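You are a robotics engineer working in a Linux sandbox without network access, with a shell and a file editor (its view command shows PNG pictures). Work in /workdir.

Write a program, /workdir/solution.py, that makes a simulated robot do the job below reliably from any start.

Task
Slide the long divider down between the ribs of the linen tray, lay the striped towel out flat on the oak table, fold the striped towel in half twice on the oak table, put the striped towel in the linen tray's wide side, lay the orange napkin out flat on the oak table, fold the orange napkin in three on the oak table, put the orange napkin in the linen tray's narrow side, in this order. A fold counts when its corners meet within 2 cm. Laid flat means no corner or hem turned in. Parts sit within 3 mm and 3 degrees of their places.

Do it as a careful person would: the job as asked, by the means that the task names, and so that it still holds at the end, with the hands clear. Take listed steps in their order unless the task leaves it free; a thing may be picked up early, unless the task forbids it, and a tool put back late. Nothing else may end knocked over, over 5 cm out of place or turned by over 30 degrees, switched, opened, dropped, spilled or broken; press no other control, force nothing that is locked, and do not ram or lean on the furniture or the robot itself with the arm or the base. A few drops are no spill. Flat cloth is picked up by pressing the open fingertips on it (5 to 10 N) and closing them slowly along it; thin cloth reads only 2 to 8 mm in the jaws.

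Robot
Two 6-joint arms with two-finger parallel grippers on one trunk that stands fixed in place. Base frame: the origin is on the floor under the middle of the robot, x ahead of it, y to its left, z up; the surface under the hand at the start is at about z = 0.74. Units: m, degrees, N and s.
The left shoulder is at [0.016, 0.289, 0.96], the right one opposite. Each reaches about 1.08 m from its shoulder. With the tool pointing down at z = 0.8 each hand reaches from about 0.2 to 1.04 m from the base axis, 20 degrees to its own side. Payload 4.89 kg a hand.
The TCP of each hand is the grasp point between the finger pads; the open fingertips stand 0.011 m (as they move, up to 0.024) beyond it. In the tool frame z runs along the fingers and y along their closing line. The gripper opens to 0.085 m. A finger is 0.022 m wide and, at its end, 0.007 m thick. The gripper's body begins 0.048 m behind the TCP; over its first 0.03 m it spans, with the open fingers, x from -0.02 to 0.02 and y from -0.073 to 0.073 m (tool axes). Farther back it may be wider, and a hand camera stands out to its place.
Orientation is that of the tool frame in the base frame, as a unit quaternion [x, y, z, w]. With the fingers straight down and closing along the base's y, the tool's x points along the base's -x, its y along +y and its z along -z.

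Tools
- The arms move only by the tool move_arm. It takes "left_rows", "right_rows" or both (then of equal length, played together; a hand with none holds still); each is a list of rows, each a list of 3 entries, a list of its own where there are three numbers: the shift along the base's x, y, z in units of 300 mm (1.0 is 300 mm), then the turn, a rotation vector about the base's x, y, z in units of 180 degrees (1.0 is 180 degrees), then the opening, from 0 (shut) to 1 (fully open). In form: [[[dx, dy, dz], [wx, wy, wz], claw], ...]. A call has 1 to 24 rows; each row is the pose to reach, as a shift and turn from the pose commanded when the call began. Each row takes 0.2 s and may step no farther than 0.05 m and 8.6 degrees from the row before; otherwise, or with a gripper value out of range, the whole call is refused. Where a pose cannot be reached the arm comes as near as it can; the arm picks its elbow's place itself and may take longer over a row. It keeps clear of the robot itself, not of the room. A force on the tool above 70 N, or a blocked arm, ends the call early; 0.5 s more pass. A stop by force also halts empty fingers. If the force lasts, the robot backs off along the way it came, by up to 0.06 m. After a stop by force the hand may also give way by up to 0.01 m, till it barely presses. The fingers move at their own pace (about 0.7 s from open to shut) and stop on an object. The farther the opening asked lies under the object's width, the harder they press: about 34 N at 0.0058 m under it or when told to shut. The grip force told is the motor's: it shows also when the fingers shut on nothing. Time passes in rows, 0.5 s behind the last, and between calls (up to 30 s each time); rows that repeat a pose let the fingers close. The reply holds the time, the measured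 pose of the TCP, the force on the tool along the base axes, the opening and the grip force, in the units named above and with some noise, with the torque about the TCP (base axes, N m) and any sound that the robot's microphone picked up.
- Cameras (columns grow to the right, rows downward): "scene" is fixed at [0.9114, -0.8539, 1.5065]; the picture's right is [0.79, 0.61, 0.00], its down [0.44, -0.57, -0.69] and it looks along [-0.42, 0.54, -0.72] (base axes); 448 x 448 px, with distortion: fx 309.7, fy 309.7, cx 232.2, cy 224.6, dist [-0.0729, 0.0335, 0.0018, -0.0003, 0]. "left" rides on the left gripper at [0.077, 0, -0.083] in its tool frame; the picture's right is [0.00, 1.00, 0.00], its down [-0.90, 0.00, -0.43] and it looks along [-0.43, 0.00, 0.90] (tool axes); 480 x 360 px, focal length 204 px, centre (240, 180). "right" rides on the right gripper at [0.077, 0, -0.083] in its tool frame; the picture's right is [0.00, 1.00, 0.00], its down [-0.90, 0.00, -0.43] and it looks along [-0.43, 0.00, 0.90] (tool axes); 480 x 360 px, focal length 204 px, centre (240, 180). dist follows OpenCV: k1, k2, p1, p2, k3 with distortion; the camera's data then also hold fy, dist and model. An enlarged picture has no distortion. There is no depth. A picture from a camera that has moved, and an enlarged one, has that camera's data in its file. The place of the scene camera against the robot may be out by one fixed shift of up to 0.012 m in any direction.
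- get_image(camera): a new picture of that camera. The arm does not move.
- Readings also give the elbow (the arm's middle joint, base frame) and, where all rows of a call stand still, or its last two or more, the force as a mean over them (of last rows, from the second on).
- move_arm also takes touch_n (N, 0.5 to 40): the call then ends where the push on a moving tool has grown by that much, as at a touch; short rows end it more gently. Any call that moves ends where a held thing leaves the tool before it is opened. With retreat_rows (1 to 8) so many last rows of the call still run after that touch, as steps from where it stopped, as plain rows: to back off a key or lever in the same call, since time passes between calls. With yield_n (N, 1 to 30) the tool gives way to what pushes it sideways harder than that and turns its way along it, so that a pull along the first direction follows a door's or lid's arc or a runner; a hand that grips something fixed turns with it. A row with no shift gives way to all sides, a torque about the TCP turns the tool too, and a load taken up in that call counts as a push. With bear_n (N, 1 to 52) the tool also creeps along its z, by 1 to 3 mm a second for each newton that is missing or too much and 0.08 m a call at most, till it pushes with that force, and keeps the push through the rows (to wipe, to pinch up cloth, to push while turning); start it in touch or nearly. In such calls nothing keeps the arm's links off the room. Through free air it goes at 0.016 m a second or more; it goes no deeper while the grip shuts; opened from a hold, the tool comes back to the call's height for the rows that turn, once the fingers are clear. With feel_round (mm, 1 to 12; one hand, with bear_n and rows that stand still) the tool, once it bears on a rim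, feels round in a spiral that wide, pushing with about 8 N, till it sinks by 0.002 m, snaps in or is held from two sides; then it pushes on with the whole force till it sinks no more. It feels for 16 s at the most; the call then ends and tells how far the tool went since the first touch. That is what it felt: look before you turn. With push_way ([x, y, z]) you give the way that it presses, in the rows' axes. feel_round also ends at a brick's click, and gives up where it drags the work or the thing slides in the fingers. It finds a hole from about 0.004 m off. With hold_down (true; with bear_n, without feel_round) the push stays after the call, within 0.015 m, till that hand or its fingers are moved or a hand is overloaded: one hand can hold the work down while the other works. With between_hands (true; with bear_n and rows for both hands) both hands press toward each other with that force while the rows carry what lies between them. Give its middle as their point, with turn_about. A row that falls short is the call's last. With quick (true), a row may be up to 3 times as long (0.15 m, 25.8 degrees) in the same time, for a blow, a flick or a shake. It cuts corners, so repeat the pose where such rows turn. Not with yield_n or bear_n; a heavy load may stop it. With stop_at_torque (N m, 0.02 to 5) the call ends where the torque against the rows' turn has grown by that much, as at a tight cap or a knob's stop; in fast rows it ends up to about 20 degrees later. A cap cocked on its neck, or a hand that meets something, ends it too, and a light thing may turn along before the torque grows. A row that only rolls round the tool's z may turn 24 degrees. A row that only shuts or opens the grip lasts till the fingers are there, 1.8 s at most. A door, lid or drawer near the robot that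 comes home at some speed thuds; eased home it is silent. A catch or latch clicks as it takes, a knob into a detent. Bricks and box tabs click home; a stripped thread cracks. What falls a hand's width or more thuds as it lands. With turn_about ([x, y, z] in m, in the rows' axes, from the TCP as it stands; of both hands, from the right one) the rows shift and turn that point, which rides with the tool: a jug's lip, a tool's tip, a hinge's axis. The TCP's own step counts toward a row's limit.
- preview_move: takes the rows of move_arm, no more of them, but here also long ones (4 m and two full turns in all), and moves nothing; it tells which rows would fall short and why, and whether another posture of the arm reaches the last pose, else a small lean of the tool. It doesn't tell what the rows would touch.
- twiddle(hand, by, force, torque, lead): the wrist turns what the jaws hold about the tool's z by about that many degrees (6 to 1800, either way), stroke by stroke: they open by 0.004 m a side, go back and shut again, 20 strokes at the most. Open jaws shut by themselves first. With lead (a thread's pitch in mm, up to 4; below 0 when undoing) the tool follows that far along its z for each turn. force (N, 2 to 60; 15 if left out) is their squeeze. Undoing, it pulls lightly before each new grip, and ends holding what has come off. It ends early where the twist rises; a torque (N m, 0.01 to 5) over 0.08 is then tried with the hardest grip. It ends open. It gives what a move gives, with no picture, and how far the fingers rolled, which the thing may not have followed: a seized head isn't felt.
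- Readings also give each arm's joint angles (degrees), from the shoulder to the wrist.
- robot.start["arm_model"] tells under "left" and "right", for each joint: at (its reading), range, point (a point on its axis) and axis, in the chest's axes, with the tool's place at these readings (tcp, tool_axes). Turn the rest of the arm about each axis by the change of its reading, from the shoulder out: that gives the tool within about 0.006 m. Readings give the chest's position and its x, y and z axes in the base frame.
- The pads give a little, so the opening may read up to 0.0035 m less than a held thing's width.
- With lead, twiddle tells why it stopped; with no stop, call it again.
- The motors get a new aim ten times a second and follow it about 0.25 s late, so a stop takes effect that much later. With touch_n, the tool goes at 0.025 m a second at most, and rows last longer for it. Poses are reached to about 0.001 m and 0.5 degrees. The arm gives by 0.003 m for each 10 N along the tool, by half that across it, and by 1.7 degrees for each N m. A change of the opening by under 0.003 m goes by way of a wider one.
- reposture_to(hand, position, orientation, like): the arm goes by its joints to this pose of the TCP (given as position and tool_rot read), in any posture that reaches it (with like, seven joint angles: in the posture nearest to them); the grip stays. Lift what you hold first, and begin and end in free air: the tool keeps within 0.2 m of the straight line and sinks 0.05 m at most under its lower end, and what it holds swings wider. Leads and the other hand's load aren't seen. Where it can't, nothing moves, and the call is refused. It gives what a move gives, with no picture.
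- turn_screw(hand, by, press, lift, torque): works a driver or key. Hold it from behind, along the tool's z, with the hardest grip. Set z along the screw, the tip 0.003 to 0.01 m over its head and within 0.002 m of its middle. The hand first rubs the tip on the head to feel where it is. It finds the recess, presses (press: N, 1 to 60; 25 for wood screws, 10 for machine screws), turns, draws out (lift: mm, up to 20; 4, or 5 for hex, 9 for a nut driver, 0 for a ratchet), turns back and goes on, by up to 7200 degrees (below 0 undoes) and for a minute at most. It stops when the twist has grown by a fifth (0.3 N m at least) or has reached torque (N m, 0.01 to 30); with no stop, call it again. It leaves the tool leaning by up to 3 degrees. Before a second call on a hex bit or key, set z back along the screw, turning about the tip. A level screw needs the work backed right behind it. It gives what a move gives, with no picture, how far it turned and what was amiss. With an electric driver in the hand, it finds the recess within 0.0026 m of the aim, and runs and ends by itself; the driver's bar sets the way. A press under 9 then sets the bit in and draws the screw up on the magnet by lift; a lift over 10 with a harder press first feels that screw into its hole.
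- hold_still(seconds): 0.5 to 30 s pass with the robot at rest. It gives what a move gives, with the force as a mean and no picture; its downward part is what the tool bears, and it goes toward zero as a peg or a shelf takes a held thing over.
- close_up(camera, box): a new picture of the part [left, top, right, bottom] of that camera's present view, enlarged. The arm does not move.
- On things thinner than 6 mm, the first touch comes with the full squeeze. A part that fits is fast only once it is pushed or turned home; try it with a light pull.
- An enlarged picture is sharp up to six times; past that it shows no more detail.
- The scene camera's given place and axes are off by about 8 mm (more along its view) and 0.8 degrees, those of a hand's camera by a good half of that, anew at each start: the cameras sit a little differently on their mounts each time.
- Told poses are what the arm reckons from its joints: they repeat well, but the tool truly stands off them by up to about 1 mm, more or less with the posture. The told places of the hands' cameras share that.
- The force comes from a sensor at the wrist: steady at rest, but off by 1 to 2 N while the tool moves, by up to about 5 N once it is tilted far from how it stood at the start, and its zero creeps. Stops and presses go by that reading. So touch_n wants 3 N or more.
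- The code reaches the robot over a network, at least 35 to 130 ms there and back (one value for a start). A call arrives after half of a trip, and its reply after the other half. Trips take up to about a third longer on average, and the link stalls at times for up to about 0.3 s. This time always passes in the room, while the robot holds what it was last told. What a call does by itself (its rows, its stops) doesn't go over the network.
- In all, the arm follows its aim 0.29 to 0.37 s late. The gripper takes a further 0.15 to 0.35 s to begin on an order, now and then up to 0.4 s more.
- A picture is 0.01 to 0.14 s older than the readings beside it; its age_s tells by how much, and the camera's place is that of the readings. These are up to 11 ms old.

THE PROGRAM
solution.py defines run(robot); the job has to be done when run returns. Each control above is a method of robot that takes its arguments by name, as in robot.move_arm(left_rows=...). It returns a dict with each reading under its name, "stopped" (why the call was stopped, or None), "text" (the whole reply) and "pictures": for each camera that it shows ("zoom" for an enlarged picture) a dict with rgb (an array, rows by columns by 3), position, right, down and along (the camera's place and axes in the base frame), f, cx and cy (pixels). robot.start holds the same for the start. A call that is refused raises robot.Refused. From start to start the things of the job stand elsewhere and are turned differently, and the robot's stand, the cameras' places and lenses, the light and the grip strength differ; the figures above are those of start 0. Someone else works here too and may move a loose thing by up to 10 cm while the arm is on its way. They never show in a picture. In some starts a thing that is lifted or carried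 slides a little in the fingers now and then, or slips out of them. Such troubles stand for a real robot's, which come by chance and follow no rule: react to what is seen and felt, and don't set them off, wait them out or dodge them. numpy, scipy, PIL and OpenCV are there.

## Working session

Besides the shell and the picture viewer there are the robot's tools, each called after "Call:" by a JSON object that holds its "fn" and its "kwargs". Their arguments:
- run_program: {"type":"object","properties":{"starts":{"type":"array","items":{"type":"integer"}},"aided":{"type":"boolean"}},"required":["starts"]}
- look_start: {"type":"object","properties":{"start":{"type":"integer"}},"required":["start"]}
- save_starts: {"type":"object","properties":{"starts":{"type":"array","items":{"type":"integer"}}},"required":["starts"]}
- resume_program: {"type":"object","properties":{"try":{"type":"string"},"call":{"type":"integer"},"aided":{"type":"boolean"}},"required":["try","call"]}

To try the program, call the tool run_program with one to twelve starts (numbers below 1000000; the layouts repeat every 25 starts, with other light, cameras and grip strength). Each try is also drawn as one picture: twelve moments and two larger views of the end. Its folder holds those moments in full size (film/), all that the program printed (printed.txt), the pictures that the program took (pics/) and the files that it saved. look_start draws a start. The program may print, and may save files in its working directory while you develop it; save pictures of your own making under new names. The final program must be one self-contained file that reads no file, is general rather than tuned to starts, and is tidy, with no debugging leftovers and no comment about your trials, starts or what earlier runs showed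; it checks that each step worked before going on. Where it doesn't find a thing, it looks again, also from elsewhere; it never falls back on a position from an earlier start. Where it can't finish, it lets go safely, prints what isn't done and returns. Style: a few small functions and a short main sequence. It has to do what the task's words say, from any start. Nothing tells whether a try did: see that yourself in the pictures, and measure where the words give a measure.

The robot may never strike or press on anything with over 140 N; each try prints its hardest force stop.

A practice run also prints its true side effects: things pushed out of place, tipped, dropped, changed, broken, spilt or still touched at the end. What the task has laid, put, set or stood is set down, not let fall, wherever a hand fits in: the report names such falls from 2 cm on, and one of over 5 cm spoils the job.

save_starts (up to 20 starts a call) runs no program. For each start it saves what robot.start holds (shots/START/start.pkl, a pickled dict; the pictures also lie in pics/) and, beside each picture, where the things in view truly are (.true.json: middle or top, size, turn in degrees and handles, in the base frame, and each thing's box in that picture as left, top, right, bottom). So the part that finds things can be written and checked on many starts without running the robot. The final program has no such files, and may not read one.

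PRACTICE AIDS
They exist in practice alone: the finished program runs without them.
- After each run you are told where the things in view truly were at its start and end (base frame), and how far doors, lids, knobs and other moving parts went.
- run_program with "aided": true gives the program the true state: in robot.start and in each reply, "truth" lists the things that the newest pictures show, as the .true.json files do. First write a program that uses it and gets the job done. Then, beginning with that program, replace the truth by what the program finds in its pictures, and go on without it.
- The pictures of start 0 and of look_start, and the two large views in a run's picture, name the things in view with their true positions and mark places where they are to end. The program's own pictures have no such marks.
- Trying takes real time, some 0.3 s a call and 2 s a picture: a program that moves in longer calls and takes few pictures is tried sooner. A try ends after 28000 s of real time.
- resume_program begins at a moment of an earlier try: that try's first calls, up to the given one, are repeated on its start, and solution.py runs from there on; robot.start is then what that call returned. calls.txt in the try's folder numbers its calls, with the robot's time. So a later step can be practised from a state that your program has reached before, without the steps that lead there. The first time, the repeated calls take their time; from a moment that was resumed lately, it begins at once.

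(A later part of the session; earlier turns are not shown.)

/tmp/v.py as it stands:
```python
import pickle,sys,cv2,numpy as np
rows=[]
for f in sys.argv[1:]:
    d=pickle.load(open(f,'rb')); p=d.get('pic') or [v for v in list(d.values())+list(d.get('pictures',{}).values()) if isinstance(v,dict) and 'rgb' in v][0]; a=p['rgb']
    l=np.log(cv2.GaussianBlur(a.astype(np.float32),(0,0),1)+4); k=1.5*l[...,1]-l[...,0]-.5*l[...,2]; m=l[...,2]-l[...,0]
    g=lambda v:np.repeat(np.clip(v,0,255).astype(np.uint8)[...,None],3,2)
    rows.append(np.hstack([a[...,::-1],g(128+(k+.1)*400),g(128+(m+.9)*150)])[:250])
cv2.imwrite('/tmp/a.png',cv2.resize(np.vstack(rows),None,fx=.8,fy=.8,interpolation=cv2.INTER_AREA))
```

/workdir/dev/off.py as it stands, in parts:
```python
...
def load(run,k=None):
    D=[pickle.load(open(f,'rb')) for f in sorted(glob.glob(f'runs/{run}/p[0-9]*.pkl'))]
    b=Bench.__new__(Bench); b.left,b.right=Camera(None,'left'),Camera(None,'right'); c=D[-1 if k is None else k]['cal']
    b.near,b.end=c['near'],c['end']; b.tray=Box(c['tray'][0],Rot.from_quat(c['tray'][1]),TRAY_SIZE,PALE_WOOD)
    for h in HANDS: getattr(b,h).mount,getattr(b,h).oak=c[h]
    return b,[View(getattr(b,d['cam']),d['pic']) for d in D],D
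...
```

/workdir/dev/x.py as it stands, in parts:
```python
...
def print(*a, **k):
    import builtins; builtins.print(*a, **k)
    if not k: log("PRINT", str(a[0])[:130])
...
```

```bash
cd /workdir && cat dev/p/2_see.py dev/p/3_scene.py dev/p/4_divider.py
```

```text
# ---------------------------------------------------------------- seeing

class Camera:
    def __init__(self, arms, hand):
        self.arms, self.hand = arms, hand
        self.mount = np.zeros(6)    # how far it is shifted and turned from its told place
        self.offset = np.zeros(3)   # how far its arm's reckoning is from the left arm's
        self.oak = np.zeros(3)      # the log colour that it gives the table

    def aim(self, target, offset, yaw):
        """The goal that puts the camera at this offset from the target, seen clear of the fingers."""
        rot = tool(yaw, np.degrees(np.arctan2(-way(yaw) @ offset, offset[2])) - 8)
        p, rot = reach(self.hand, target + offset - rot.apply(CAMERA), rot)[self.hand]
        return {self.hand: (p, rot, OPEN)}

    def look(self, target=None, offset=None, yaw=90):
        if target is not None:
            self.arms.go(self.aim(target, offset, yaw), hold=3)
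        return View(self, self.arms.robot.get_image(camera=self.hand)["pictures"][self.hand])

    def close_ups(self, view, points):
        """Enlarged pictures round those of the points that the present view shows."""
        half, views = np.array([48, 36]), []
        for pixel in view.pixels(points)[np.isfinite(view.colours(points)[:, 0])]:
            centre = np.clip(pixel.astype(int), half, view.rgb.shape[1::-1] - half)
            reply = self.arms.robot.close_up(camera=self.hand, box=np.r_[centre - half, centre + half].tolist())
            views.append(View(self, reply["pictures"]["zoom"]))
        return views


class View:
    def __init__(self, camera, picture):
        self.camera, self.rgb = camera, picture["rgb"].astype(np.float32)
        self.place = np.array(picture["position"])
        self.axes = np.array([picture[name] for name in ("right", "down", "along")])
        self.focal, self.centre = picture["f"], np.array([picture["cx"], picture["cy"]]) - 0.5

    def frame(self):
        """The camera's corrected place and axes."""
        mount, place = self.camera.mount, self.place + self.camera.offset
        return place + mount[:3] @ self.axes, Rot.from_rotvec(mount[3:]).as_matrix() @ self.axes

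    def pixels(self, points):
        eye, axes = self.frame()
        seen = (points - eye) @ axes.T
        return self.centre + self.focal * seen[..., :2] / np.maximum(seen[..., 2:], 0.01)

    def colours(self, points):
        """Log colour, relative to oak, at each point; NaN outside the picture and behind the fingers."""
        pixels = self.pixels(points).reshape(len(points), -1, 2).astype(np.float32)
        rgb = cv2.remap(self.rgb, pixels, None, cv2.INTER_LINEAR, borderValue=(np.nan,) * 3)
        u, v = np.moveaxis((pixels - self.centre) / self.focal, -1, 0)
        rgb[v > np.where(abs(u) < 0.25, 0.6, 0.14)] = np.nan
        return np.log(rgb + 8).reshape(points.shape) - self.camera.oak


def average(values, axis=0):
    """The mean of the values that are known."""
    count = np.isfinite(values).sum(axis)
    return np.nansum(values, axis) / np.where(count, count, np.nan)


def mosaic(views, points):
    return average([view.colours(points) for view in views])


def best_rectangle(points, shades, size, yaws):
    """How much a rectangle stands out from its border at best, with its place and yaw there."""
    step = points[1, 0, 0] - points[0, 0, 0]
    cells = np.dstack(np.mgrid[-60:61, -60:61]) * step
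    found = []
    for yaw in yaws:
        beyond = (abs(cells @ turn(UP, yaw).as_matrix()[:2, :2]) - np.divide(size, 2)).max(-1)
        inside, border = beyond < 0, abs(beyond - 0.02) < 0.015
        match = cv2.filter2D(np.nan_to_num(shades), -1, inside / inside.sum() - border / border.sum())
        found.append((match.max(), points.reshape(-1, 3)[match.argmax()], yaw))
    return best(found)


def edge_marks(view, box, span):
    """Steps of shade within span of the box's outline: (spot, edge direction, ray), and the spots tried."""
    (eye, axes), marks, tried = view.frame(), [], 0
    step = length(box.centre - eye) / view.focal / 3
    blur = max(3.5, span / step / 8)
    margin = int(2 * blur)
    across = BEVEL + np.arange(-int(span / step) - margin - 2, int(span / step) + margin + 3) * step
    for centre, along in box.outline(eye):
        half = box.size @ along / 2 - 0.011
        spots = centre + np.outer(np.linspace(-half, half, int(half / 0.007) + 1), along)
        points, edge = box.point(spots), box.rot.apply(along)
        out = unit(np.cross(edge, points[0] - eye))
        out *= np.sign(out @ (points[0] - box.centre))
        patch = across[:, None, None] * out + np.linspace(-0.007, 0.007, 21)[:, None] * edge
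        shades = view.colours(points[:, None, None] + patch).mean(2) @ box.shade
        for spot, point, shade in zip(spots, points, shades):
            if np.isfinite(shade).all():
                tried += 1
                fall = -gaussian_filter1d(shade, blur, order=1, mode="nearest")[margin:-margin] * blur * 2.5
                if fall.max() > 0.05 and 0 < fall.argmax() < len(fall) - 1:
                    marks.append((spot, along, axes @ (point + across[margin + fall.argmax()] * out - eye)))
    return np.reshape(marks, (-1, 3, 3)), tried


def misses(view, box, marks):
    """How far each mark's ray passes outside its edge."""
    (eye, axes), rot = view.frame(), box.rot.as_matrix()
    spots, normals = marks[:, 0] @ rot.T, unit(np.cross(marks[:, 1] @ rot.T, marks[:, 2] @ axes))
    return ((eye - box.centre - spots) * normals).sum(1) * np.sign((spots * normals).sum(1)) - BEVEL


def solve(errors, values, doubt):
    """Least squares that ignores outliers more and more; doubt is how large each value may well be."""
    for scale in np.geomspace(8, 1, 8 if len(values) else 0):
        now = errors(values)
        slopes = np.array([errors(values + nudge) - now for nudge in 1e-6 * np.eye(len(values))]) / 1e-6
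        weighted = slopes / (1 + (now / scale) ** 2) ** 2
        values = values - np.linalg.solve(weighted @ slopes.T + np.diag(doubt ** -2),
                                          weighted @ now + values / doubt ** 2)
    return values


def fit(box, views, free, spans, cameras=()):
    """Fit the free shifts and turns of a box, and the mounts of the cameras given, to its outline.

    Returns the box and the share of the outline that bears it out."""
    free = np.eye(6)[list(free)]
    for span in spans if views else ():
        marks, tried = zip(*(edge_marks(view, box, span) for view in views))
        noise = [span / 12 + 0.4 * length(box.centre - view.place) / view.focal for view in views]

        def errors(values):
            for camera, mount in zip(cameras, values[len(free):].reshape(-1, 6)):
                camera.mount = mount
            moved = box.moved(values[:len(free)] @ free)
            return np.concatenate([misses(v, moved, m) / n for v, m, n in zip(views, marks, noise)])

        start = np.concatenate([np.zeros(len(free)), *(camera.mount for camera in cameras)])
        values = solve(errors, start, np.where(np.arange(len(start)) < len(free), 0.2, 0.01))
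        share = np.sum(abs(errors(values)) < 2) / max(sum(tried), 12)
        box = box.moved(values[:len(free)] @ free)
    return box, share if views else 0.0


# ---------------------------------------------------------------- table and tray

ON_TABLE, IN_ITS_PLANE, ANY_WAY = (0, 1, 5), (0, 2, 4), range(6)   # the ways a box may move in a fit
BESIDE_TRAY = (-0.03, -0.31, 0.33)


class Bench:
    """The robot's arms and cameras, and what they have found of the table and the tray."""

    def __init__(self, robot):
        self.arms = Arms(robot)
        self.left, self.right = (Camera(self.arms, hand) for hand in HANDS)
        self.near = self.end = self.tray = None   # x of the table's near edge, y of its left end

    def table(self, step, height=0.0, margin=0.0):
        """A grid over the table, this far in from its edges."""
        low = np.array([self.near, self.end - TABLE_SIZE[1]])
        return grid(low + margin, low + TABLE_SIZE - margin, step, height)

    def place(self, back, aside=0.0):
        """A point on the free part of the table, right of the tray, this far from the near edge."""
        return at([self.near + back, self.end - 0.815 + aside])

    def park(self, hand):
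        """Take a hand out of the other's way."""
        lane = self.place(0)[1]
        y, yaw = (lane + 0.46, -45) if hand == "left" else (min(lane - 0.4, -0.5), 45)
        if length(self.arms.aim[hand][0] - at([0.5, y], 0.23)) > 0.01:
            self.arms.go({hand: (at([0.5, y], 0.23), tool(yaw))})

    def watch(self):
        """Take a view of the whole tray from its side with the right camera."""
        return self.right.look(self.tray.centre, BESIDE_TRAY, 90)


def find_table(bench, views):
    """Find the near and left edges, where the yellow of the oak gives way to the floor."""
    points = grid([0.1, 0.1], [0.75, 1.0], 0.002)
    rgb = np.exp(mosaic(views, points) + bench.left.oak)
    yellow, edges = cv2.GaussianBlur(np.maximum(rgb @ [0.3, 1, -1.3], 0), (3, 3), 2), []
    for axis, inward in ((0, 1), (1, -1)):
        inner, outer = (np.roll(yellow, sign * inward * 3, axis) for sign in (-1, 1))
        rise = np.nansum(inner - outer, 1 - axis)
        peak = 10 + np.argmax(np.nansum((inner - outer) / (outer + 40), 1 - axis)[10:-10])
        around = slice(peak - 7, peak + 8)
        weights = np.maximum(rise[around] - rise[peak] / 4, 1e-6)
        edges.append(np.average(points.take(0, 1 - axis)[around, axis], weights=weights))
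    bench.near, bench.end = edges[0] + MOULDING, edges[1] - MOULDING


def learn_oak(bench, views):
    colours = mosaic(views, bench.table(0.01)[2:15]).reshape(-1, 3)
    views[0].camera.oak += np.nan_to_num(average(colours))


def spot_tray(bench, views):
    points = bench.table(0.005, TRAY_SIZE[2])
    colours = mosaic(views, points)
    pale = np.clip(colours @ HUE, 0, 0.15) * (colours @ GREY < 0.45)
    _, centre, yaw = best_rectangle(points, pale, TRAY_SIZE[:2], range(-39, 40, 3))
    tray = Box(at(centre, TRAY_SIZE[2] / 2), turn(UP, yaw), TRAY_SIZE, PALE_WOOD)
    return fit(tray, views, ON_TABLE, (0.025, 0.012))[0]


def rim_views(view, tray):
    corners = np.array(list(product((-0.43, 0.43), (-0.46, 0.46), [0.1]))) * TRAY_SIZE
    return view.camera.close_ups(view, tray.point(corners))


def calibrate(camera, tray, free, poses):
    """Find the error of a camera's mount from the way the tray's rim looks in several poses."""
    whole, close = [], []
    for offset, yaw in poses:
        whole.append(camera.look(tray.centre, offset, yaw))
        close += rim_views(whole[-1], tray)
    tray, _ = fit(tray, whole, free, (0.018, 0.005), [camera])
    tray, share = fit(tray, close, free, (0.003, 0.0012), [camera])
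    if share < 0.6:
        camera.mount = np.zeros(6)
        raise Again("the tray is not seen clearly")
    return tray, whole


def survey(bench):
    """Find the table and the tray, and calibrate both cameras."""
    bench.arms.go({"right": (at([0.5, -0.45], 0.35), tool())})
    wide = [bench.left.look(at([0.55, y]), [0, 0, 0.52], -90) for y in (0.15, 0.42, 0.7)]
    find_table(bench, wide)
    learn_oak(bench, wide)
    poses = ([-0.15, 0.05, 0.46], -90), ([0, 0.05, 0.44], -90), ([-0.07, -0.05, 0.44], 90)
    bench.tray, _ = calibrate(bench.left, spot_tray(bench, wide), ON_TABLE, poses)
    find_table(bench, wide)
    bench.arms.shift(["left"], Y * 0.25)
    seen, views = calibrate(bench.right, bench.tray, ON_TABLE, (([-0.12, -0.1, 0.44], -90), (BESIDE_TRAY, 90)))
    bench.right.offset += bench.tray.centre - seen.centre
    learn_oak(bench, views)


def refind_tray(bench):
    """See whether the tray is where it was, and measure it anew if not."""
    tray, share = fit(bench.tray, rim_views(bench.watch(), bench.tray), (), (0.002,))
    for offset in ([-0.1, -0.25, 0.48], [0, -0.3, 0.4], [-0.15, -0.15, 0.45]):
        if share > 0.6:
            bench.tray = tray
            return tray
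        view = bench.right.look(bench.tray.centre, offset, 90)
        tray = spot_tray(bench, [view])
        tray, share = fit(tray, rim_views(view, tray), ON_TABLE, (0.008, 0.003, 0.0015))
        bench.watch()
    raise Again("the tray is not seen clearly")


# ---------------------------------------------------------------- divider

def end_views(view, divider):
    return view.camera.close_ups(view, divider.point(np.outer([-0.12, 0.12], X)))


def sight_divider(bench, target, offset):
    """The darkest bar in a view: how clear it is, its middle, the eye, the rays to its ends, and close-ups."""
    view = bench.left.look(target, offset, -90 * np.sign(offset[1]))
    points, (eye, _) = bench.table(0.005, 0.03, 0.02), view.frame()
    dark = np.clip(view.colours(points) @ DARK_WOOD - 0.05, 0, 0.3)
    score, centre, yaw = best_rectangle(points, dark, (DIVIDER_SIZE[0], 0.03), range(-90, 90, 2))
    bar = Box(centre, turn(UP, yaw), DIVIDER_SIZE, DARK_WOOD)
    return score, centre, eye, unit(bar.point(np.outer([-0.17, 0.17], X)) - eye), end_views(view, bar)


def crossing(eyes, rays):
    """The point nearest to all rays."""
    across = [np.eye(3) - np.outer(ray, ray) for ray in rays]
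    return np.linalg.solve(sum(across), sum(a @ eye for a, eye in zip(across, eyes)))


def find_divider(bench, target):
    """Look at the divider from both sides and from above; it may stand, lean or lie anywhere about the tray."""
    for back, aside, needed in ((0.06, 0.24, 0.55), (0.1, 0.14, 0.55), (0.06, 0.2, 0.45), (0.03, 0.12, 0.35)):
        sights = [sight_divider(bench, target, [-back, y, 0.45]) for y in (-aside, aside)]
        _, _, eyes, rays, close = zip(*sights)
        (a, b), target = (crossing(eyes, pair) for pair in zip(*rays)), at(best(sights)[1])
        slope = np.degrees(np.arcsin(unit(b - a)[2]))
        guess, fits = Box((a + b) / 2, turn(UP, heading(b - a)) * turn(Y, -slope), DIVIDER_SIZE, DARK_WOOD), []
        if length(guess.centre - target) > 0.12:
            continue
        views = sum(close, end_views(bench.left.look(guess.centre, [-back, 0.02, 0.4], -90), guess))
        for roll in (0, -0.6, 0.6, 1.5):
            divider, share = fit(guess.moved(np.r_[0, 0, 0, roll, 0, 0]), views, ANY_WAY, (0.02, 0.012, 0.008, 0.004))
            lowest = divider.centre[2] - abs(divider.rot.as_matrix()[2]) @ DIVIDER_SIZE / 2
            if share > needed and length(divider.centre - guess.centre) < 0.04 and -0.007 < lowest - TABLE < 0.055:
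                fits.append((share + 0.1 * (abs(divider.rot.apply(Y)[2]) < 0.1), divider))
        if fits:
            _, divider = best(fits)
            return divider.moved(np.r_[0, 0, 0, np.pi * (divider.rot.apply(UP) @ (Y + UP) < 0), 0, 0])
    raise Again("the divider is not found")


def in_hand(arms, spot, hold):
    """Where the divider is when the fingertips are at spot and the tool is turned as hold, in its axes."""
    p, rot = arms.pose("left")
    return Box(p - (rot * hold.inv()).apply(spot), rot * hold.inv(), DIVIDER_SIZE, DARK_WOOD)


def take(arms, divider, spot, hold, width):
    """Grip the divider at spot, or up to 11 mm short of it if the fingertips meet something."""
    p, rot = divider.point(spot), divider.rot * hold
    back = rot.apply(-UP)
    arms.go({"left": (p + back * 0.07 + UP * 0.08, rot, width + 0.022)}, {"left": (p + back * 0.055,)})
    if arms.go({"left": (p,)}, touch_n=5):
        arms.shift(["left"], back * 0.0005)
    short = length(arms.pose("left")[0] - p)
    if short < 0.011:
        arms.shift(["left"], 0, 0.0, rows=3, hold=3)
    if abs(arms.width("left") - width) > 0.005:
        arms.shift(["left"], 0, width + 0.022, hold=2)
        arms.shift(["left"], back * 0.08)
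        raise Again("the divider is not gripped")
    return in_hand(arms, spot - hold.apply(UP * short), hold)


def carry(arms, divider, *places, **options):
    """Bring the held divider through these places (centre, orientation); returns where it then is."""
    p, rot = arms.pose("left")
    spot, hold = divider.rot.inv().apply(p - divider.centre), divider.rot.inv() * rot
    arms.go(*({"left": (centre + turned.apply(spot), turned * hold)} for centre, turned in places),
            step=0.025, **options)
    if arms.width("left") < 0.003:
        raise Again("the divider slipped out of the fingers")
    return in_hand(arms, spot, hold)


def lay_on_edge(bench, divider):
    """Put a divider that lies flat over the table's left edge, so that a finger gets under it."""
    arms, ledge = bench.arms, [bench.near + 0.29, bench.end - 0.016]
    lying = turn(UP, -15) * turn(X, -90)
    divider = take(arms, divider, Y * 0.012, turn(X, 90) * tool(), DIVIDER_SIZE[2])
    divider = carry(arms, divider, (at(divider.centre, 0.075), divider.rot),
                    (at(ledge - Y[:2] * 0.02, 0.065), lying), (at(ledge, 0.025), lying))
    divider = carry(arms, divider, (at(ledge, 0.003), lying), touch_n=4)
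    arms.shift(["left"], 0, 0.07, rows=3, hold=2)
    arms.shift(["left"], UP * 0.12)
    return replace(divider, centre=at(divider.centre, DIVIDER_SIZE[1] / 2))


def slide_clear(bench, divider):
    """Slide a fallen divider under the fingertips to where there is room to grip it."""
    arms, tray, start = bench.arms, bench.tray, at(divider.centre)
    across, along = tray.rot.inv().apply(start - tray.centre)[1], level(divider.rot.apply(X))
    goal = at(tray.point(Y * (WIDE_SIDE if across > SLOT else NARROW_SIDE)[0]))
    if abs(across) > TRAY_SIZE[1] / 2:
        goal = at([bench.near + 0.19, tray.point([-0.2, across + 0.005 * np.sign(across), 0])[1]])
    if length(goal - start) < 0.025:
        return divider
    arms.go({"left": (divider.centre + UP * 0.12, tool(heading(along) - 90), 0.04)},
            {"left": (divider.centre + UP * 0.035,)})
    arms.go({"left": (start,)}, touch_n=6)
    arms.shift(["left"], goal - start, step=0.012, bear_n=PRESS)
    arms.aim["left"] = (*arms.pose("left"), 0.04)
    arms.shift(["left"], UP * 0.1)
    return find_divider(bench, goal)


def pick_up_divider(bench):
    divider, spot = find_divider(bench, at(bench.tray.centre + Y * 0.22)), -UP * 0.009
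    if divider.rot.apply(UP)[2] < 0.93 and divider.centre[2] < TABLE + 0.04 and divider.centre[1] < bench.end - 0.06:
        divider = slide_clear(bench, divider)
    if divider.rot.apply(UP)[2] < 0.7:
        spot = np.array([-0.06, 0, 0.004])
        if divider.point(spot)[1] < bench.end:
            divider = lay_on_edge(bench, divider)
    return take(bench.arms, divider, spot, tool(), DIVIDER_SIZE[1])


def measure_divider(bench, divider):
    """Where the divider truly is in the plane of the slot; it can shift and tilt in the fingers."""
    view = bench.right.look()
    divider, _ = fit(divider, [view], IN_ITS_PLANE, (0.025, 0.015, 0.008))
    return fit(divider, end_views(view, divider), IN_ITS_PLANE, (0.008, 0.004))


def raised(divider):
    """How far the higher end of the upright divider is above its seat."""
    return divider.point(np.outer([-0.5, 0.5], X) * DIVIDER_SIZE)[:, 2].max() - TABLE - SEAT


def insert_divider(bench):
    """Lower the divider in small circles, so that each end finds its way between the ribs."""
    arms, divider = bench.arms, pick_up_divider(bench)
    for radius in (0.0025, 0.003, 0.0035, 0.004, 0.005):
        divider = carry(arms, divider, (at(divider.centre, 0.09), divider.rot),
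                        (at(divider.centre, 0.09), turn(UP, heading(divider.rot.apply(X)))),
                        (at(bench.tray.point(Y * 0.26), 0.09), bench.tray.rot))
        tray = refind_tray(bench)
        seat, (divider, _) = at(tray.point(Y * SLOT), SEAT), measure_divider(bench, divider)
        divider = carry(arms, divider, (at(divider.centre, 0.09), tray.rot), (seat + UP * 0.055, tray.rot), hold=2)
        divider, _ = measure_divider(bench, divider)
        helix = [seat + way(45 * k) * radius + UP * (0.043 - k * 0.0004) for k in range(33)] + [seat + UP * 0.026]
        divider, _ = measure_divider(bench, carry(arms, divider, *((p, tray.rot) for p in helix)))
        if raised(divider) < 0.031:
            divider = carry(arms, divider, (at(divider.centre, SEAT - 0.003), divider.rot), touch_n=12)
            divider, _ = measure_divider(bench, divider)
            if raised(divider) < 0.008:
                break
    else:
        raise Failed("the divider does not go between the ribs")
    arms.shift(["left"], 0, 0.03, rows=3, hold=2)
    arms.shift(["left"], UP * 0.15)
    divider, share = measure_divider(bench, replace(divider, centre=seat, rot=tray.rot))
    if share < 0.4 or abs(raised(divider)) > 0.006:
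        raise Again("the divider is not seated")
```

```bash
cd /workdir && cat dev/hook.py dev/x.py dev/s.sh dev/b.sh dev/ed.py; ls; ls tries 2>/dev/null | tail -14
```

```text
# ================= debug hook
import pickle, traceback
np.set_printoptions(precision=1, suppress=True, linewidth=250)
KNOWN, REC, CLOCK = {}, [], [0]
def log(*a):
    with open("log.txt", "a") as f: print("%4.0f" % CLOCK[0], *a, file=f)
def mm(v, d=0): return str(np.round(np.asarray(v, float) * 1000, d).astype(float if d else int).tolist()).replace(" ", "")
class Spy:
    def __init__(s, robot): s.robot, s.start, s.Refused, s.n = robot, robot.start, robot.Refused, 0; s.keep("start", {}, robot.start)
    def keep(s, name, kw, rep):
        KNOWN.update({x["name"]: x for x in (rep.get("truth") or [])}); CLOCK[0] = rep.get("time", CLOCK[0])
        if name in ("get_image", "close_up"):
            for p in rep["pictures"].values():
                pickle.dump(dict(pic=p, truth=rep.get("truth"), cam=kw["camera"], t=CLOCK[0], call=s.n, who=[f.name for f in traceback.extract_stack()][-9:-2], cal=STATE()), open("p%03d.pkl" % len(REC), "wb")); REC.append(1)
        elif name == "move_arm":
            extra = [l for l in rep["text"].split("\n") if not l.startswith(("left_", "right_", "chest", "time", "left joints", "right joints", "hardest")) and "stops so far" not in l]
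            if extra and not ("held thing" in rep["text"] and min(r[-1][2] for k, r in kw.items() if k.endswith("rows")) > 0): log("  !", " | ".join(extra).replace("; the commanded pose is now the measured one", " CP").replace("approached as far as the arm can", "")[:200])
    def __getattr__(s, name):
        def call(**kw): s.n += 1; rep = getattr(s.robot, name)(**kw); s.keep(name, kw, rep); return rep
        return call
B = []
def STATE(): return B and dict(near=B[0].near, end=B[0].end, tray=B[0].tray and (B[0].tray.centre, B[0].tray.rot.as_quat()), left=(B[0].left.mount, B[0].left.oak.copy()), right=(B[0].right.mount, B[0].right.oak.copy()))
_init = Bench.__init__
def _i(s, r): _init(s, r); B.append(s)
Bench.__init__ = _i
def wrap(name, after):
    f = globals()[name]
    def g(*a, **k):
        try: r = f(*a, **k)
        except (Again, Failed) as e: log("RAISE", name, repr(e)); raise
        try: after(r, *a, **k)
        except Exception as e: log("hookerr", name, repr(e))
        return r
    globals()[name] = g
def rel(box):
    if box.size is TRAY_SIZE or not B[0].tray: return mm(box.centre[:2], 1) + " %.2f" % heading(box.rot.apply(X))
    t = B[0].tray; return mm(t.rot.inv().apply(box.centre - at(t.point(Y * SLOT), 0.03)), 1) + mm((t.rot.inv() * box.rot).as_euler("xyz", degrees=True) / 1000, 2)
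wrap("fit", lambda r, box, views, free, spans, cameras=(): log("fit", "T" if box.size is TRAY_SIZE else "D", len(REC), len(views), mm(spans[-1]), rel(r[0]), "%.2f" % r[1], *(mm(c.mount, 1) for c in cameras)))
wrap("carry", lambda r, *a, **k: log("carry", rel(r), mm(B[0].arms.width("left"), 1)))
wrap("survey", lambda r, b: log("table", mm([b.near, b.end], 1), KNOWN.get("oak table", {}).get("top"), KNOWN.get("linen tray", {}).get("centre")))
def guarded(f):
    def g(robot):
        try: f(robot)
        except Exception: log("EXC", traceback.format_exc()[-700:])
    return g
def own(c): return np.array(KNOWN[c.name]["own_corners"])
def _f(r, b, c, *a):
    if c.name not in KNOWN: return log("see", len(REC) - 1, c.name[0], mm(c.misfit(0, 0)))
    T = np.array(KNOWN[c.name]["corners"]); d = c.corners[:, :2] - T[length(T[None, :, :2] - c.corners[:, None, :2]).argmin(1), :2]; o = own(c)
    log("see", len(REC) - 1, traceback.extract_stack()[-4].name, c.name[0], mm(middle(*c.corners)[:2] - b.place(0)[:2]), "sides", mm(c.misfit(0, 0)), "own", mm(length(o - np.roll(o, 1, 0))), "open", KNOWN[c.name]["lies_open"], "top", mm(KNOWN[c.name]["top_z"] - TABLE), "err", mm(length(d)))
wrap("find", _f)
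def score(c, stage, seen=False):
    if c.name not in KNOWN: return ""
    o = own(c); T = np.array(KNOWN[c.name]["corners"])
    if c.name[0] == "o":
        v = level(o[3] - o[2]); u = np.cross(v, UP)
        if np.ptp(o[:, 2]) > 0.06: return "D" + mm([length(o[3] - o[0]), length(o[2] - o[1])])
        s = "H" + mm([(o[3] - o[0]) @ u, (o[2] - o[1]) @ u]) + "lat" + mm([(o[0] - o[3]) @ v, (o[1] - o[2]) @ v])
        if seen:
            w = c.spots @ v; A, Z = (c.spots[abs(w - e) < 0.012] @ u for e in (w.max() - 0.018, w.min() + 0.018))
            s += "in" + mm([o[0] @ u - A.min(), o[1] @ u - Z.min(), Z.max() - o[2] @ u, A.max() - o[3] @ u])
        return s
    if not seen and stage == "stow": return "D" + mm(length(o - np.median(o, 0)))
    if stage == "fold_lengthwise":
        v = level(o[0] - o[3]); u = np.cross(v, UP); return "E" + mm([[(o[i] - o[j]) @ u, (o[i] - o[j]) @ v] for i, j in ((1, 0), (2, 3))])
    u = level(np.subtract(*c.ends(-Y if stage == "fold_across" else X))); v = np.cross(UP, u)
    return "E" + mm([[(o[i] - o[3]) @ u, (o[i] - o[3]) @ v] for i in range(3)]) + "max" + mm(length(o[:, None, :2] - o[None, :, :2]).max())
def _a(r, b, step, *things):
    n = step.__name__; extra = ""
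    if n.startswith("fold") or n == "stow": extra = score(things[0], n, True)
    if n == "stow" and things[0].name in KNOWN:
        T = b.tray.rot.inv().apply(np.array(KNOWN[things[0].name]["corners"]) - b.tray.point(Y * things[1])); extra += " x" + mm([T[:, 0].min(), T[:, 0].max()]) + "y" + mm([T[:, 1].min(), T[:, 1].max()]) + "top" + mm(KNOWN[things[0].name]["top_z"] - TABLE)
    if n == "flatten" and things[0].name in KNOWN: extra = KNOWN[things[0].name]["lies_open"]
    log("DONE", n, extra)
_sv = survey; survey.__name__ = "survey"
wrap("attempt", _a)
wrap("pinch", lambda r, b, *a: log("pinch", mm([b.arms.width(h) for h in HANDS], 1)))
wrap("take_by_end", lambda r, b, c, *o: log("bite", mm(b.arms.width("left"), 1), "over", mm(c.side(Y)[:2, 1] - b.end), c.name in KNOWN and mm(np.sort(np.array(KNOWN[c.name]["corners"])[:, 1])[2:] - KNOWN["oak table"]["top"][1] - 0.6)))
wrap("corner_near", lambda r, b, cam, c, p: log("hem", mm((r - p)[:2]), c.name in KNOWN and mm((r - own(c)[3 if cam.hand == "left" else 2])[:2])))
_run = run
def print(*a, **k):
    import builtins; builtins.print(*a, **k)
    if not k: log("PRINT", str(a[0])[:130])
run = guarded(lambda robot: _run(Spy(robot)))
_lg = let_go
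def peek(tag):
    fr = [f for f in traceback.extract_stack() if f.name.startswith("fold") or f.name == "stow"][-1].name
    B[0].arms.robot.get_image(camera="left"); log("PEEK", tag, fr, len(REC) - 1, score(CUR[0], fr))
def let_go(*a, **k):
    _lg(*a, **k)
def VAR(): return B[0].end > 0.7
ONLY = None
_at = attempt
def attempt(b, step, *things):
    if ONLY and things and (things[0].name[0] if step.__name__ != "push_back" else "s") != ONLY(): return
    return _at(b, step, *things)
CUR = [None]
_fi = find
def find(b, c, *a): CUR[0] = c; return _fi(b, c, *a)
DROP = []
_pu = pick_up_divider
def pick_up_divider(b):
    d = _pu(b)
    if DROP and DROP.pop():
        rng = np.random.default_rng(int(b.tray.centre[0] * 1e5)); t = rng.uniform(0.15, 1); seat = at(b.tray.point(Y * SLOT), 0.085)
        d = carry(b.arms, d, (at(d.centre, 0.09), d.rot))
        carry(b.arms, d, (d.centre + (seat - d.centre) * t, turn(UP, heading(d.rot.apply(X)) * (1 - t)) * turn(X, rng.choice([-12, 12])))); b.arms.shift(["left"], 0, 0.02, hold=3); log("PRINT drop at %.2f" % t); raise Again("test drop")
    return d
#!/bin/bash
# summary of a run
for d in /workdir/runs/$1_start*; do echo "${d##*_start}:" $(grep -E 'DONE (fold|stow|flatten)|PEEK|PRINT|EXC|Error|hookerr|  !' $d/log.txt | grep -vE 'changed by as much|other arm; short by 0.0[012]' | sed -E 's/^ *([0-9]+) DONE (fold_)?/\1 /; s/PRINT //; s/^ *[0-9]+ PEEK ([a-z]+) [a-z_]+ [0-9]+/\1/; s/hand out of reach.*: the arm//; s/ m and .* degrees.//; s/out\[[^]]*\]//; s/lengthwise/F1/; s/across/F2/; s/in_three/F3/; s/flatten/fl/' | cut -c1-150 | tr '\n' '|'); done
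#!/bin/bash
cd /workdir; cat dev/p/*.py dev/hook.py dev/x.py > solution.py; python3 -c "import solution"
import glob
def sub(a,b,files='dev/p/*.py'):
    hits=[f for f in glob.glob(files) if a in open(f).read()]
    assert len(hits)==1 and open(hits[0]).read().count(a)==1,(a,hits)
    s=open(hits[0]).read(); open(hits[0],'w').write(s.replace(a,b))
def redef(name,new,files='dev/p/*.py'):
    import re
    for f in glob.glob(files):
        s=open(f).read(); m=re.search(r'^( *)def %s\(.*?\n(?=\n*(?:\1[^ \n]|[^ \n]|\Z))'%name,s,re.S|re.M)
        if m: open(f,'w').write(s[:m.start()]+new.strip('\n')+'\n'+s[m.end():]); return
    raise KeyError(name)
dev
pics
runs
shots
solution.py
start0
```

```bash
cd /workdir && bash dev/s.sh 062; grep -n -B3 -A6 "force" runs/062_start28/log.txt | cut -c1-260 | tail -30; tail -30 runs/062_start28/calls.txt | cut -c1-300
```

```text
26: 214 fl 1.0|272 F1 E[[-1,-7],[2,-8]]|334 F2 E[[7,2],[6,4],[8,1]]max8|grip D[18,2,5,6]|over D[17,11,11,20]|held D[16,1,2,13]|448 stow E[[-4,0],[-3,1],[-6,-3]]max7 x[-131,91]y[-78,81]top29|536 fl 1.0|578 F3 H[76,95]lat[0,5]in[4,2,1,6]|grip H[74,94]lat[8,4]|over D[71,85]|held H[71,100]lat[6,11]|655 stow H[74,101]lat[2,10]in[8,3,-1,4] x[-135,147]y[-51,54]top23| 655 The job is done.|
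27: 220 fl 1.0|274 F1 E[[-1,-5],[-2,-6]]|333 F2 E[[6,4],[7,5],[6,-3]]max8|grip D[9,5,6,9]|over D[10,4,2,10]|held D[10,4,4,11]|460 stow E[[-5,-1],[-5,-3],[-5,2]]max6 x[-136,86]y[-78,78]top30|550 fl 1.0| 578 ! stopped in row 2 (right hand): the held thing left the tool CP|595 F3 H[90,96]lat[4,11]in[5,6,0,0]|grip H[90,96]lat[2,11]|over D[92,77]|held H[92,84]lat[-2,11]|674 stow H[96,85]lat[1,10]in[2,6,0,1] x[-132,145]y[-48,50]top26| 674 The job is done.|
28: 63 ! stopped in row 6 (left hand): the held thing left the tool CP| 63 Trying again: the divider slipped out of the fingers.|236 fl 1.0|288 F1 E[[0,-8],[3,-9]]|344 F2 E[[4,4],[4,4],[9,2]]max9|grip D[5,1,5,7]|over D[12,5,7,14]|held D[11,1,2,9]|459 stow E[[-3,1],[-2,1],[-6,-3]]max7 x[-122,96]y[-84,77]top29|541 fl 1.0|572 F3 H[86,98]lat[10,11]in[7,3,1,0]| 615 ! stopped in row 6 (left hand): the force on the tool passed its limit at 92 N (the readings are from after the stop) CP|grip H[87,99]lat[8,12]|over D[91,89]|held H[89,80]lat[3,12]|648 stow H[93,80]lat[4,11]in[0,6,1,1] x[-135,150]y[-45,53]top26| 648 The job is done.|
29: 214 fl 1.0|272 F1 E[[-2,-6],[1,-7]]|334 F2 E[[16,3],[14,6],[6,0]]max17|grip D[16,5,3,11]|over D[19,2,4,10]|held D[14,6,5,11]|457 stow E[[-14,2],[-11,1],[-4,-2]]max14 x[-136,93]y[-85,73]top26|543 fl 1.0| 580 Trying again: the orange napkin is not pinched well.| 616 ! stopped in row 2 (left hand): the held thing left the tool CP| 636 Trying again: the orange napkin is not pinched well.|683 F3 H[78,105]lat[15,17]in[4,1,0,4]| 725 ! stopped in row 6 (left hand): the force on the tool passed its limit at 96 N (the readings are from after the stop) CP| 726 ! stopped in row 1 (left hand): the force on the tool passed its limit at 79 N (the readings are from after the stop) CP|grip H[73,104]lat[15,18]|over D[76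,91]|held H[74,88]lat[4,18]|758 stow H[83,88]lat[8,17]in[6,3,-3,-1] x[-136,150]y[-49,39]top29| 758 The job is done.|
31: 205 fl 1.0|263 F1 E[[-1,-7],[2,-9]]|321 F2 E[[12,7],[11,7],[8,1]]max14|grip D[13,5,5,13]|over D[21,4,4,15]|held D[12,4,5,12]|436 stow E[[-9,0],[-6,1],[-5,1]]max9 x[-137,86]y[-78,79]top29|525 fl 1.0|565 F3 H[91,93]lat[2,7]in[7,4,-1,0]| 615 ! stopped in row 6 (left hand): the force on the tool passed its limit at 70 N (the readings are from after the stop) CP| 617 ! stopped in row 1 (left hand): the force on the tool passed its limit at 105 N (the readings are from after the stop) CP| 619 ! stopped in row 8 (left hand): the force on the tool passed its limit at 79 N (the readings are from after the stop) CP|grip H[95,93]lat[5,7]|over H[96,93]lat[6,7]|held H[96,93]lat[6,7]| 660 Stopped: the orange napkin does not lie within its side of the tray. Not done: putting the napkin in the narrow side.|
33: 206 fl 1.0|258 F1 E[[0,-7],[2,-7]]|315 F2 E[[13,6],[11,8],[7,1]]max14|grip D[8,4,3,14]|over D[7,6,3,12]|held D[7,7,4,16]|430 stow E[[-10,-4],[-9,-7],[-6,-4]]max11 x[-127,97]y[-80,72]top28|513 fl 1.0|549 F3 H[85,92]lat[4,7]in[-1,-13,2,2]| 593 ! stopped in row 6 (left hand): the force on the tool passed its limit at 92 N (the readings are from after the stop) CP|grip H[81,90]lat[1,8]|over D[85,81]|held H[84,77]lat[-6,10]|625 stow H[86,77]lat[1,9]in[2,11,3,4] x[-135,148]y[-52,47]top30| 625 The job is done.|
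35: 290 fl 1.0|347 F1 E[[-2,-7],[1,-7]]|405 F2 E[[4,7],[3,7],[6,0]]max8|grip D[19,1,4,9]|over D[12,2,4,16]|held D[7,3,2,14]|521 stow E[[-1,-1],[-1,-2],[-4,-1]]max4 x[-131,91]y[-79,83]top31|610 fl 1.0|646 F3 H[98,80]lat[-3,2]in[4,7,2,2]| 754 Stopped: the orange napkin does not come to the table's edge. Not done: putting the napkin in the narrow side.|
37: 188 fl 1.0|246 F1 E[[-1,-7],[0,-7]]|302 F2 E[[16,5],[13,8],[7,-1]]max17|grip D[9,4,4,14]|over D[12,2,2,15]|held D[11,3,4,9]|416 stow E[[-12,1],[-8,1],[-6,1]]max12 x[-143,81]y[-75,76]top27|504 fl 1.0|545 F3 H[84,91]lat[-1,8]in[1,5,0,2]| 587 ! stopped in row 5 (left hand): the force on the tool passed its limit at 98 N (the readings are from after the stop) CP| 588 ! stopped in row 1 (left hand): the force on the tool passed its limit at 73 N (the readings are from after the stop) CP| 589 ! stopped in row 5 (left hand): the force on the tool passed its limit at 80 N (the readings are from after the stop) CP|grip H[79,90]lat[7,10]|over H[86,89]lat[12,9]|held H[86,89]lat[12,9]| 629 Stopped: the orange napkin does not lie within its side of the tray. Not done: putting the napkin in the narrow side.|
38: 250 fl 1.0|304 F1 E[[-2,-8],[3,-9]]|366 F2 E[[8,3],[5,3],[8,2]]max9|grip D[8,1,4,8]|over D[14,1,3,11]|held D[13,1,4,12]|484 stow E[[-4,1],[-4,0],[-5,-3]]max6 x[-123,99]y[-85,77]top28|568 fl 1.0|604 F3 H[86,92]lat[4,7]in[7,6,1,4]| 646 ! stopped in row 5 (left hand): the force on the tool passed its limit at 92 N (the readings are from after the stop) CP| 647 ! stopped in row 1 (left hand): the force on the tool passed its limit at 84 N (the readings are from after the stop) CP|grip H[86,91]lat[1,7]|over D[95,77]|held H[93,100]lat[-3,9]|680 stow H[95,100]lat[2,8]in[2,3,-3,-1] x[-131,147]y[-53,51]top26| 680 The job is done.|
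40: 200 fl 1.0|258 F1 E[[-2,-7],[2,-7]]|315 F2 E[[12,4],[10,4],[7,1]]max13| 397 ! stopped in row 5 (left hand): the force on the tool passed its limit at 96 N (the readings are from after the stop) CP| 398 ! stopped in row 1 (left hand): the force on the tool passed its limit at 75 N (the readings are from after the stop) CP| 399 ! stopped in row 5 (left hand): the force on the tool passed its limit at 79 N (the readings are from after the stop) CP|grip D[8,3,3,9]|over D[6,2,2,8]|held D[6,2,2,8]| 437 Stopped: the striped towel does not lie within its side of the tray. Not done: putting the towel in the wide side, fetching the na|
44: 249 fl 1.0|304 F1 E[[0,-7],[1,-8]]|359 F2 E[[14,3],[12,4],[7,0]]max15|grip D[12,3,2,11]|over D[27,7,5,13]|held D[14,5,7,10]|474 stow E[[-10,2],[-7,3],[-5,-1]]max10 x[-134,88]y[-76,76]top28|606 fl 1.0|642 F3 H[98,94]lat[-5,3]in[4,4,-1,3]| 699 ! stopped in row 5 (left hand): the force on the tool passed its limit at 87 N (the readings are from after the stop) CP| 700 ! stopped in row 1 (left hand): the force on the tool passed its limit at 73 N (the readings are from after the stop) CP|grip H[87,91]lat[-3,6]|over D[100,52]|held H[101,67]lat[-10,4]|730 stow H[108,67]lat[-7,3]in[1,21,7,-1] x[-137,135]y[-58,50]top26| 730 The job is done.|
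46: 66 Trying again: the divider slipped out of the fingers.| 128 Trying again: the divider is not gripped.|372 fl 1.0|431 F1 E[[-3,-7],[2,-8]]|493 F2 E[[17,5],[13,8],[8,1]]max17|grip D[10,2,3,11]|over D[7,3,3,26]|held D[8,3,3,18]|614 stow E[[-11,2],[-9,0],[-6,-2]]max11 x[-128,100]y[-82,79]top27|705 fl 1.0|742 F3 H[78,97]lat[5,11]in[5,5,2,2]| 785 ! stopped in row 6 (left hand): the force on the tool passed its limit at 88 N (the readings are from after the stop) CP|grip H[81,97]lat[10,9]|over D[84,86]|held H[81,101]lat[3,15]|820 stow H[84,102]lat[2,14]in[5,3,-3,-1] x[-134,146]y[-59,46]top32| 820 The job is done.|
55: 323   ! stopped in row 2 (left hand): the force on the tool changed by as much as was asked; the commanded pose now lies on the row's line, as far along as the tool got
56- 328 bite 2.4 over [25,21] [19,22]
57- 344 see 82 fold_across s [103,500] sides [226,154,223,146] own [8,3,5,10] open 0.26 top 29 err [15,4,1,3]
58- 344 DONE fold_across E[[4,4],[4,4],[9,2]]max9
59- 360 see 83 turn_round s [144,-21] sides [224,153,225,147] own [7,3,5,9] open 0.27 top 29 err [14,6,2,2]
60- 384 see 84 turn_round s [137,-21] sides [224,142,226,158] own [7,3,5,8] open 0.27 top 29 err [5,12,2,1]
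61- 384 DONE turn_round 
--
64- 389 fit T 95 4 2 [656.6,280.9] -0.63 0.94
65- 413 see 96 bring_over_edge s [102,673] sides [224,146,228,154] own [7,3,5,8] open 0.26 top 29 err [3,2,14,3]
66- 424 see 97 bring_over_edge s [100,728] sides [222,148,224,156] own [7,3,6,8] open 0.27 top 29 err [3,11,2,2]
67: 428   ! stopped in row 2 (left hand): the force on the tool changed by as much as was asked; the commanded pose now lies on the row's line, as far along as the tool got
68- 435 bite 4.0 over [31,17] [11,27]
69- 435 PEEK grip stow 98 D[5,1,5,7]
70- 445 PEEK over stow 99 D[12,5,7,14]
71- 451 PEEK held stow 100 D[11,1,2,9]
72- 459 see 101 stow s [404,442] sides [226,162,228,152] own [7,2,7,7] open 0.27 top 29 err [8,6,4,8]
73- 459 DONE stow E[[-3,1],[-2,1],[-6,-3]]max7 x[-122,96]y[-84,77]top29
--
87- 575 fit T 119 4 2 [656.6,280.9] -0.63 0.86
88- 598 see 119 bring_over_edge o [106,646] sides [277,90,292,102] own [92,271,102,271] open 0.4 top 22 err [8,7,5,3]
89- 609 see 120 bring_over_edge o [100,710] sides [282,86,292,100] own [92,272,102,270] open 0.39 top 22 err [9,4,2,15]
90: 614   ! stopped in row 2 (left hand): the force on the tool changed by as much as was asked; the commanded pose now lies on the row's line, as far along as the tool got
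91: 615   ! stopped in row 6 (left hand): the force on the tool passed its limit at 92 N (the readings are from after the stop) CP
92- 620 bite 2.4 over [41,37] [23,26]
93- 620 PEEK grip stow 121 H[87,99]lat[8,12]
94- 632 PEEK over stow 122 D[91,89]
95- 639 PEEK held stow 123 H[89,80]lat[3,12]
96- 648 see 124 stow o [421,277] sides [280,97,294,86] own [95,271,82,278] open 0.38 top 26 err [3,10,4,3]
97- 648 DONE stow H[93,80]lat[4,11]in[0,6,1,1] x[-135,150]y[-45,53]top26
372 594.1 s move_arm
373 595.2 s move_arm
374 597.8 s move_arm
375 597.8 s get_image
376 600.2 s move_arm
377 602.1 s move_arm
378 603.4 s move_arm
379 604.3 s move_arm
380 605.4 s move_arm
381 606.5 s move_arm
382 609.0 s move_arm
383 609.0 s get_image
384 612.0 s move_arm
385 613.6 s move_arm
386 615.4 s move_arm
387 617.0 s move_arm
388 620.5 s move_arm
389 620.5 s get_image
390 625.2 s move_arm
391 630.8 s move_arm
392 632.5 s move_arm
393 632.5 s get_image
394 638.0 s move_arm
395 639.1 s move_arm
396 639.2 s get_image
397 640.9 s move_arm
398 642.4 s move_arm
399 643.9 s move_arm
400 647.6 s move_arm
401 647.6 s get_image
```

```bash
cd /workdir && python3 - <<'E'
import json,glob
f=sorted(glob.glob('shots/0/**/*.true.json',recursive=True))
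for x in json.load(open(f[-1])) if isinstance(json.load(open(f[-1])),list) else json.load(open(f[-1])).get('things'): print(x)
E
grep -h bite runs/06[0-2]_start*/log.txt | awk '{print $3,$5,$6}' | tr '\n' '|'; echo; grep -h "table \[" runs/062_start*/log.txt; grep -E "bring_over" runs/062_start35/log.txt runs/062_start44/log.txt| grep " o " | cut -c1-200; cat dev/v.py
```

```text
{'name': 'linen tray', 'centre': [0.591, 0.185, 0.762], 'size': [0.35, 0.36, 0.045], 'yaw': -92.0, 'tilt': 0, 'foot_top_z': [0.74, 0.785], 'box': [267, 135, 387, 218]}
{'name': 'long divider', 'centre': [0.626, 0.418, 0.777], 'size': [0.344, 0.008, 0.05], 'yaw': 0.0, 'tilt': 0, 'foot_top_z': [0.752, 0.802], 'box': [321, 130, 398, 166]}
{'name': 'striped towel', 'centre': [0.74, -0.418, 0.745], 'corners': [[0.644, -0.277, 0.741], [0.63, -0.559, 0.758], [0.855, -0.56, 0.741], [0.835, -0.274, 0.741]], 'top_z': 0.767, 'own_corners': [[0.664, -0.275, 0.741], [0.654, -0.558, 0.741], [0.855, -0.56, 0.741], [0.835, -0.274, 0.741]], 'lies_open': 0.48, 'box': [218, 247, 333, 363]}
{'name': 'oak table', 'top': [0.58, 0.02, 0.74], 'size': [1.2, 0.78], 'yaw': -90.0}
{'name': "linen tray's wide side", 'top': [0.593, 0.256, 0.745], 'size': [0.194, 0.344], 'yaw': -92.0}
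{'name': 'orange napkin', 'centre': [0.71, -0.145, 0.748], 'corners': [[0.569, -0.175, 0.741], [0.812, -0.228, 0.741], [0.861, -0.111, 0.741], [0.604, -0.048, 0.741]], 'top_z': 0.773, 'own_corners': [[0.571, -0.144, 0.742], [0.812, -0.228, 0.741], [0.861, -0.111, 0.741], [0.604, -0.048, 0.741]], 'lies_open': 0.45, 'box': [275, 206, 362, 267]}
{'name': "linen tray's narrow side", 'top': [0.589, 0.084, 0.745], 'size': [0.134, 0.344], 'yaw': -92.0}
{'name': 'divider stand', 'centre': [0.626, 0.418, 0.755], 'size': [0.36, 0.07, 0.03], 'yaw': 0.0, 'tilt': 0, 'foot_top_z': [0.74, 0.77], 'box': [320, 137, 399, 172]}
2.7 [23,21] [19,25]|4.4 [29,25] [18,30]|2.7 [39,35] [21,24]|2.9 [25,21] [18,22]|4.3 [31,21] [17,32]|2.3 [45,35] [23,27]|2.4 [25,21] [19,22]|4.0 [31,17] [11,27]|2.4 [41,37] [23,26]|2.7 [23,21] [19,24]|4.3 [29,23] [16,25]|2.4 [43,27] [13,30]|2.9 [23,23] [17,21]|4.5 [31,23] [18,31]|63.4 [35,39] [30,35]|3.0 [25,23] [20,24]|4.1 [29,19] [8,28]|2.2 [37,31] [26,29]|2.4 [23,21] [20,25]|4.4 [27,19] [21,36]|2.4 [21,25] [17,22]|4.0 [31,29] [18,29]|47.2 [37,47] [41,43]|2.3 [23,17] [18,20]|4.4 [31,19] [6,23]|2.3 [37,35] [20,23]|2.5 [21,21] [17,22]|42.0 [29,21] [20,26]|2.3 [25,23] [18,20]|4.0 [29,27] [18,27]|2.3 [35,35] [18,29]|2.9 [25,25] [24,26]|4.3 [27,27] [16,24]|2.3 [41,33] [21,21]|
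  40 table [243.5,671.0] [0.63, 0.07, 0.74] [0.653, 0.242, 0.762]
  42 table [240.9,819.1] [0.63, 0.22, 0.74] [0.662, 0.382, 0.762]
  37 table [240.8,720.3] [0.63, 0.12, 0.74] [0.657, 0.279, 0.762]
  41 table [343.3,669.3] [0.73, 0.07, 0.74] [0.746, 0.24, 0.762]
  38 table [289.2,769.0] [0.68, 0.17, 0.74] [0.73, 0.33, 0.762]
  38 table [241.5,670.4] [0.63, 0.07, 0.74] [0.687, 0.227, 0.762]
  38 table [192.3,672.4] [0.58, 0.07, 0.74] [0.605, 0.229, 0.762]
  38 table [241.7,717.7] [0.63, 0.12, 0.74] [0.663, 0.286, 0.762]
  39 table [242.2,618.9] [0.63, 0.02, 0.74] [0.689, 0.194, 0.762]
  37 table [288.3,717.5] [0.68, 0.12, 0.74] [0.715, 0.288, 0.762]
  36 table [190.1,717.6] [0.58, 0.12, 0.74] [0.595, 0.283, 0.762]
  39 table [243.9,669.0] [0.63, 0.07, 0.74] [0.677, 0.227, 0.762]
runs/062_start35/log.txt: 673 see 136 bring_over_edge o [120,641] sides [274,116,275,88] own [113,266,77,272] open 0.39 top 19 err [4,3,6,2]
runs/062_start35/log.txt: 684 see 137 bring_over_edge o [107,712] sides [264,108,268,88] own [110,268,76,268] open 0.39 top 16 err [1,3,3,4]
runs/062_start35/log.txt: 696 see 138 bring_over_edge o [103,705] sides [240,110,244,86] own [107,252,77,253] open 0.36 top 16 err [9,8,4,3]
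runs/062_start35/log.txt: 712 see 139 bring_over_edge o [103,722] sides [206,106,212,90] own [106,224,75,220] open 0.31 top 16 err [5,7,3,3]
runs/062_start35/log.txt: 721 see 140 bring_over_edge o [100,737] sides [188,102,186,88] own [102,206,77,207] open 0.28 top 16 err [4,4,1,1]
runs/062_start35/log.txt: 732 see 141 bring_over_edge o [101,750] sides [154,102,156,90] own [101,198,75,195] open 0.24 top 16 err [2,3,2,3]
runs/062_start35/log.txt: 741 see 142 bring_over_edge o [97,767] sides [122,102,112,86] own [100,202,75,195] open 0.19 top 17 err [11,2,3,8]
runs/062_start35/log.txt: 754 see 143 bring_over_edge o [100,783] sides [94,78,88,90] own [102,231,77,209] open 0.14 top 22 err [30,4,1,11]
runs/062_start44/log.txt: 669 see 114 bring_over_edge o [111,648] sides [271,104,281,99] own [102,266,94,269] open 0.39 top 19 err [1,4,10,2]
runs/062_start44/log.txt: 680 see 115 bring_over_edge o [105,710] sides [268,106,281,99] own [105,270,92,267] open 0.38 top 18 err [1,1,8,3]
runs/062_start44/log.txt: 693 see 116 bring_over_edge o [106,714] sides [266,108,280,97] own [105,272,91,265] open 0.4 top 18 err [1,2,8,2]
# python3 dev/v.py RUN regex [starts] : top-down crops of the logged looks
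exec(open('dev/off.py').read())
import re
ims=[]; n=0
for d in sorted(glob.glob(f'runs/{sys.argv[1]}_start*')):
    if len(sys.argv)>3 and d.split('start')[1] not in sys.argv[3].split(','): continue
    L=[l.split() for l in open(d+'/log.txt') if ' see ' in l and re.search(sys.argv[2],l)]
    if not L: continue
    b,V,D=load(d[5:]); row=[]
    for l in L:
        k=int(l[2]); t=[x for x in D[k]['truth'] or [] if x['name'][:2]=={'s':'st','o':'or'}[l[4]]]
        c=b.place(0)[:2]+np.array(eval(l[5]))/1000; R=float(os.environ.get('R',0.17))
        P=grid(c-R,c+R-1e-6,R/140,0.003)[::-1,::-1]
        a=cv2.remap(draw(V[k],g=0.8),V[k].pixels(P).astype(np.float32),None,cv2.INTER_CUBIC)
        for i,p in enumerate(t[0]['own_corners'] if t else []): cv2.circle(a,tuple(((c-p[:2])[::-1]*140/R+140).astype(int)),2,[(0,0,255),(0,255,255),(255,255,0),(255,0,0)][i],-1)
        cv2.putText(a,f"{d.split('start')[1]} {k} {l[3][:12]}",(3,14),0,.5,(255,255,255),1); row.append(a)
    ims.append(row); n=max(n,len(row))
if os.environ.get('C'): sheet(sum(ims,[]),int(os.environ['C']))
else: sheet([a for r in ims for a in r+[r[0]*0]*(n-len(r))],n)
```

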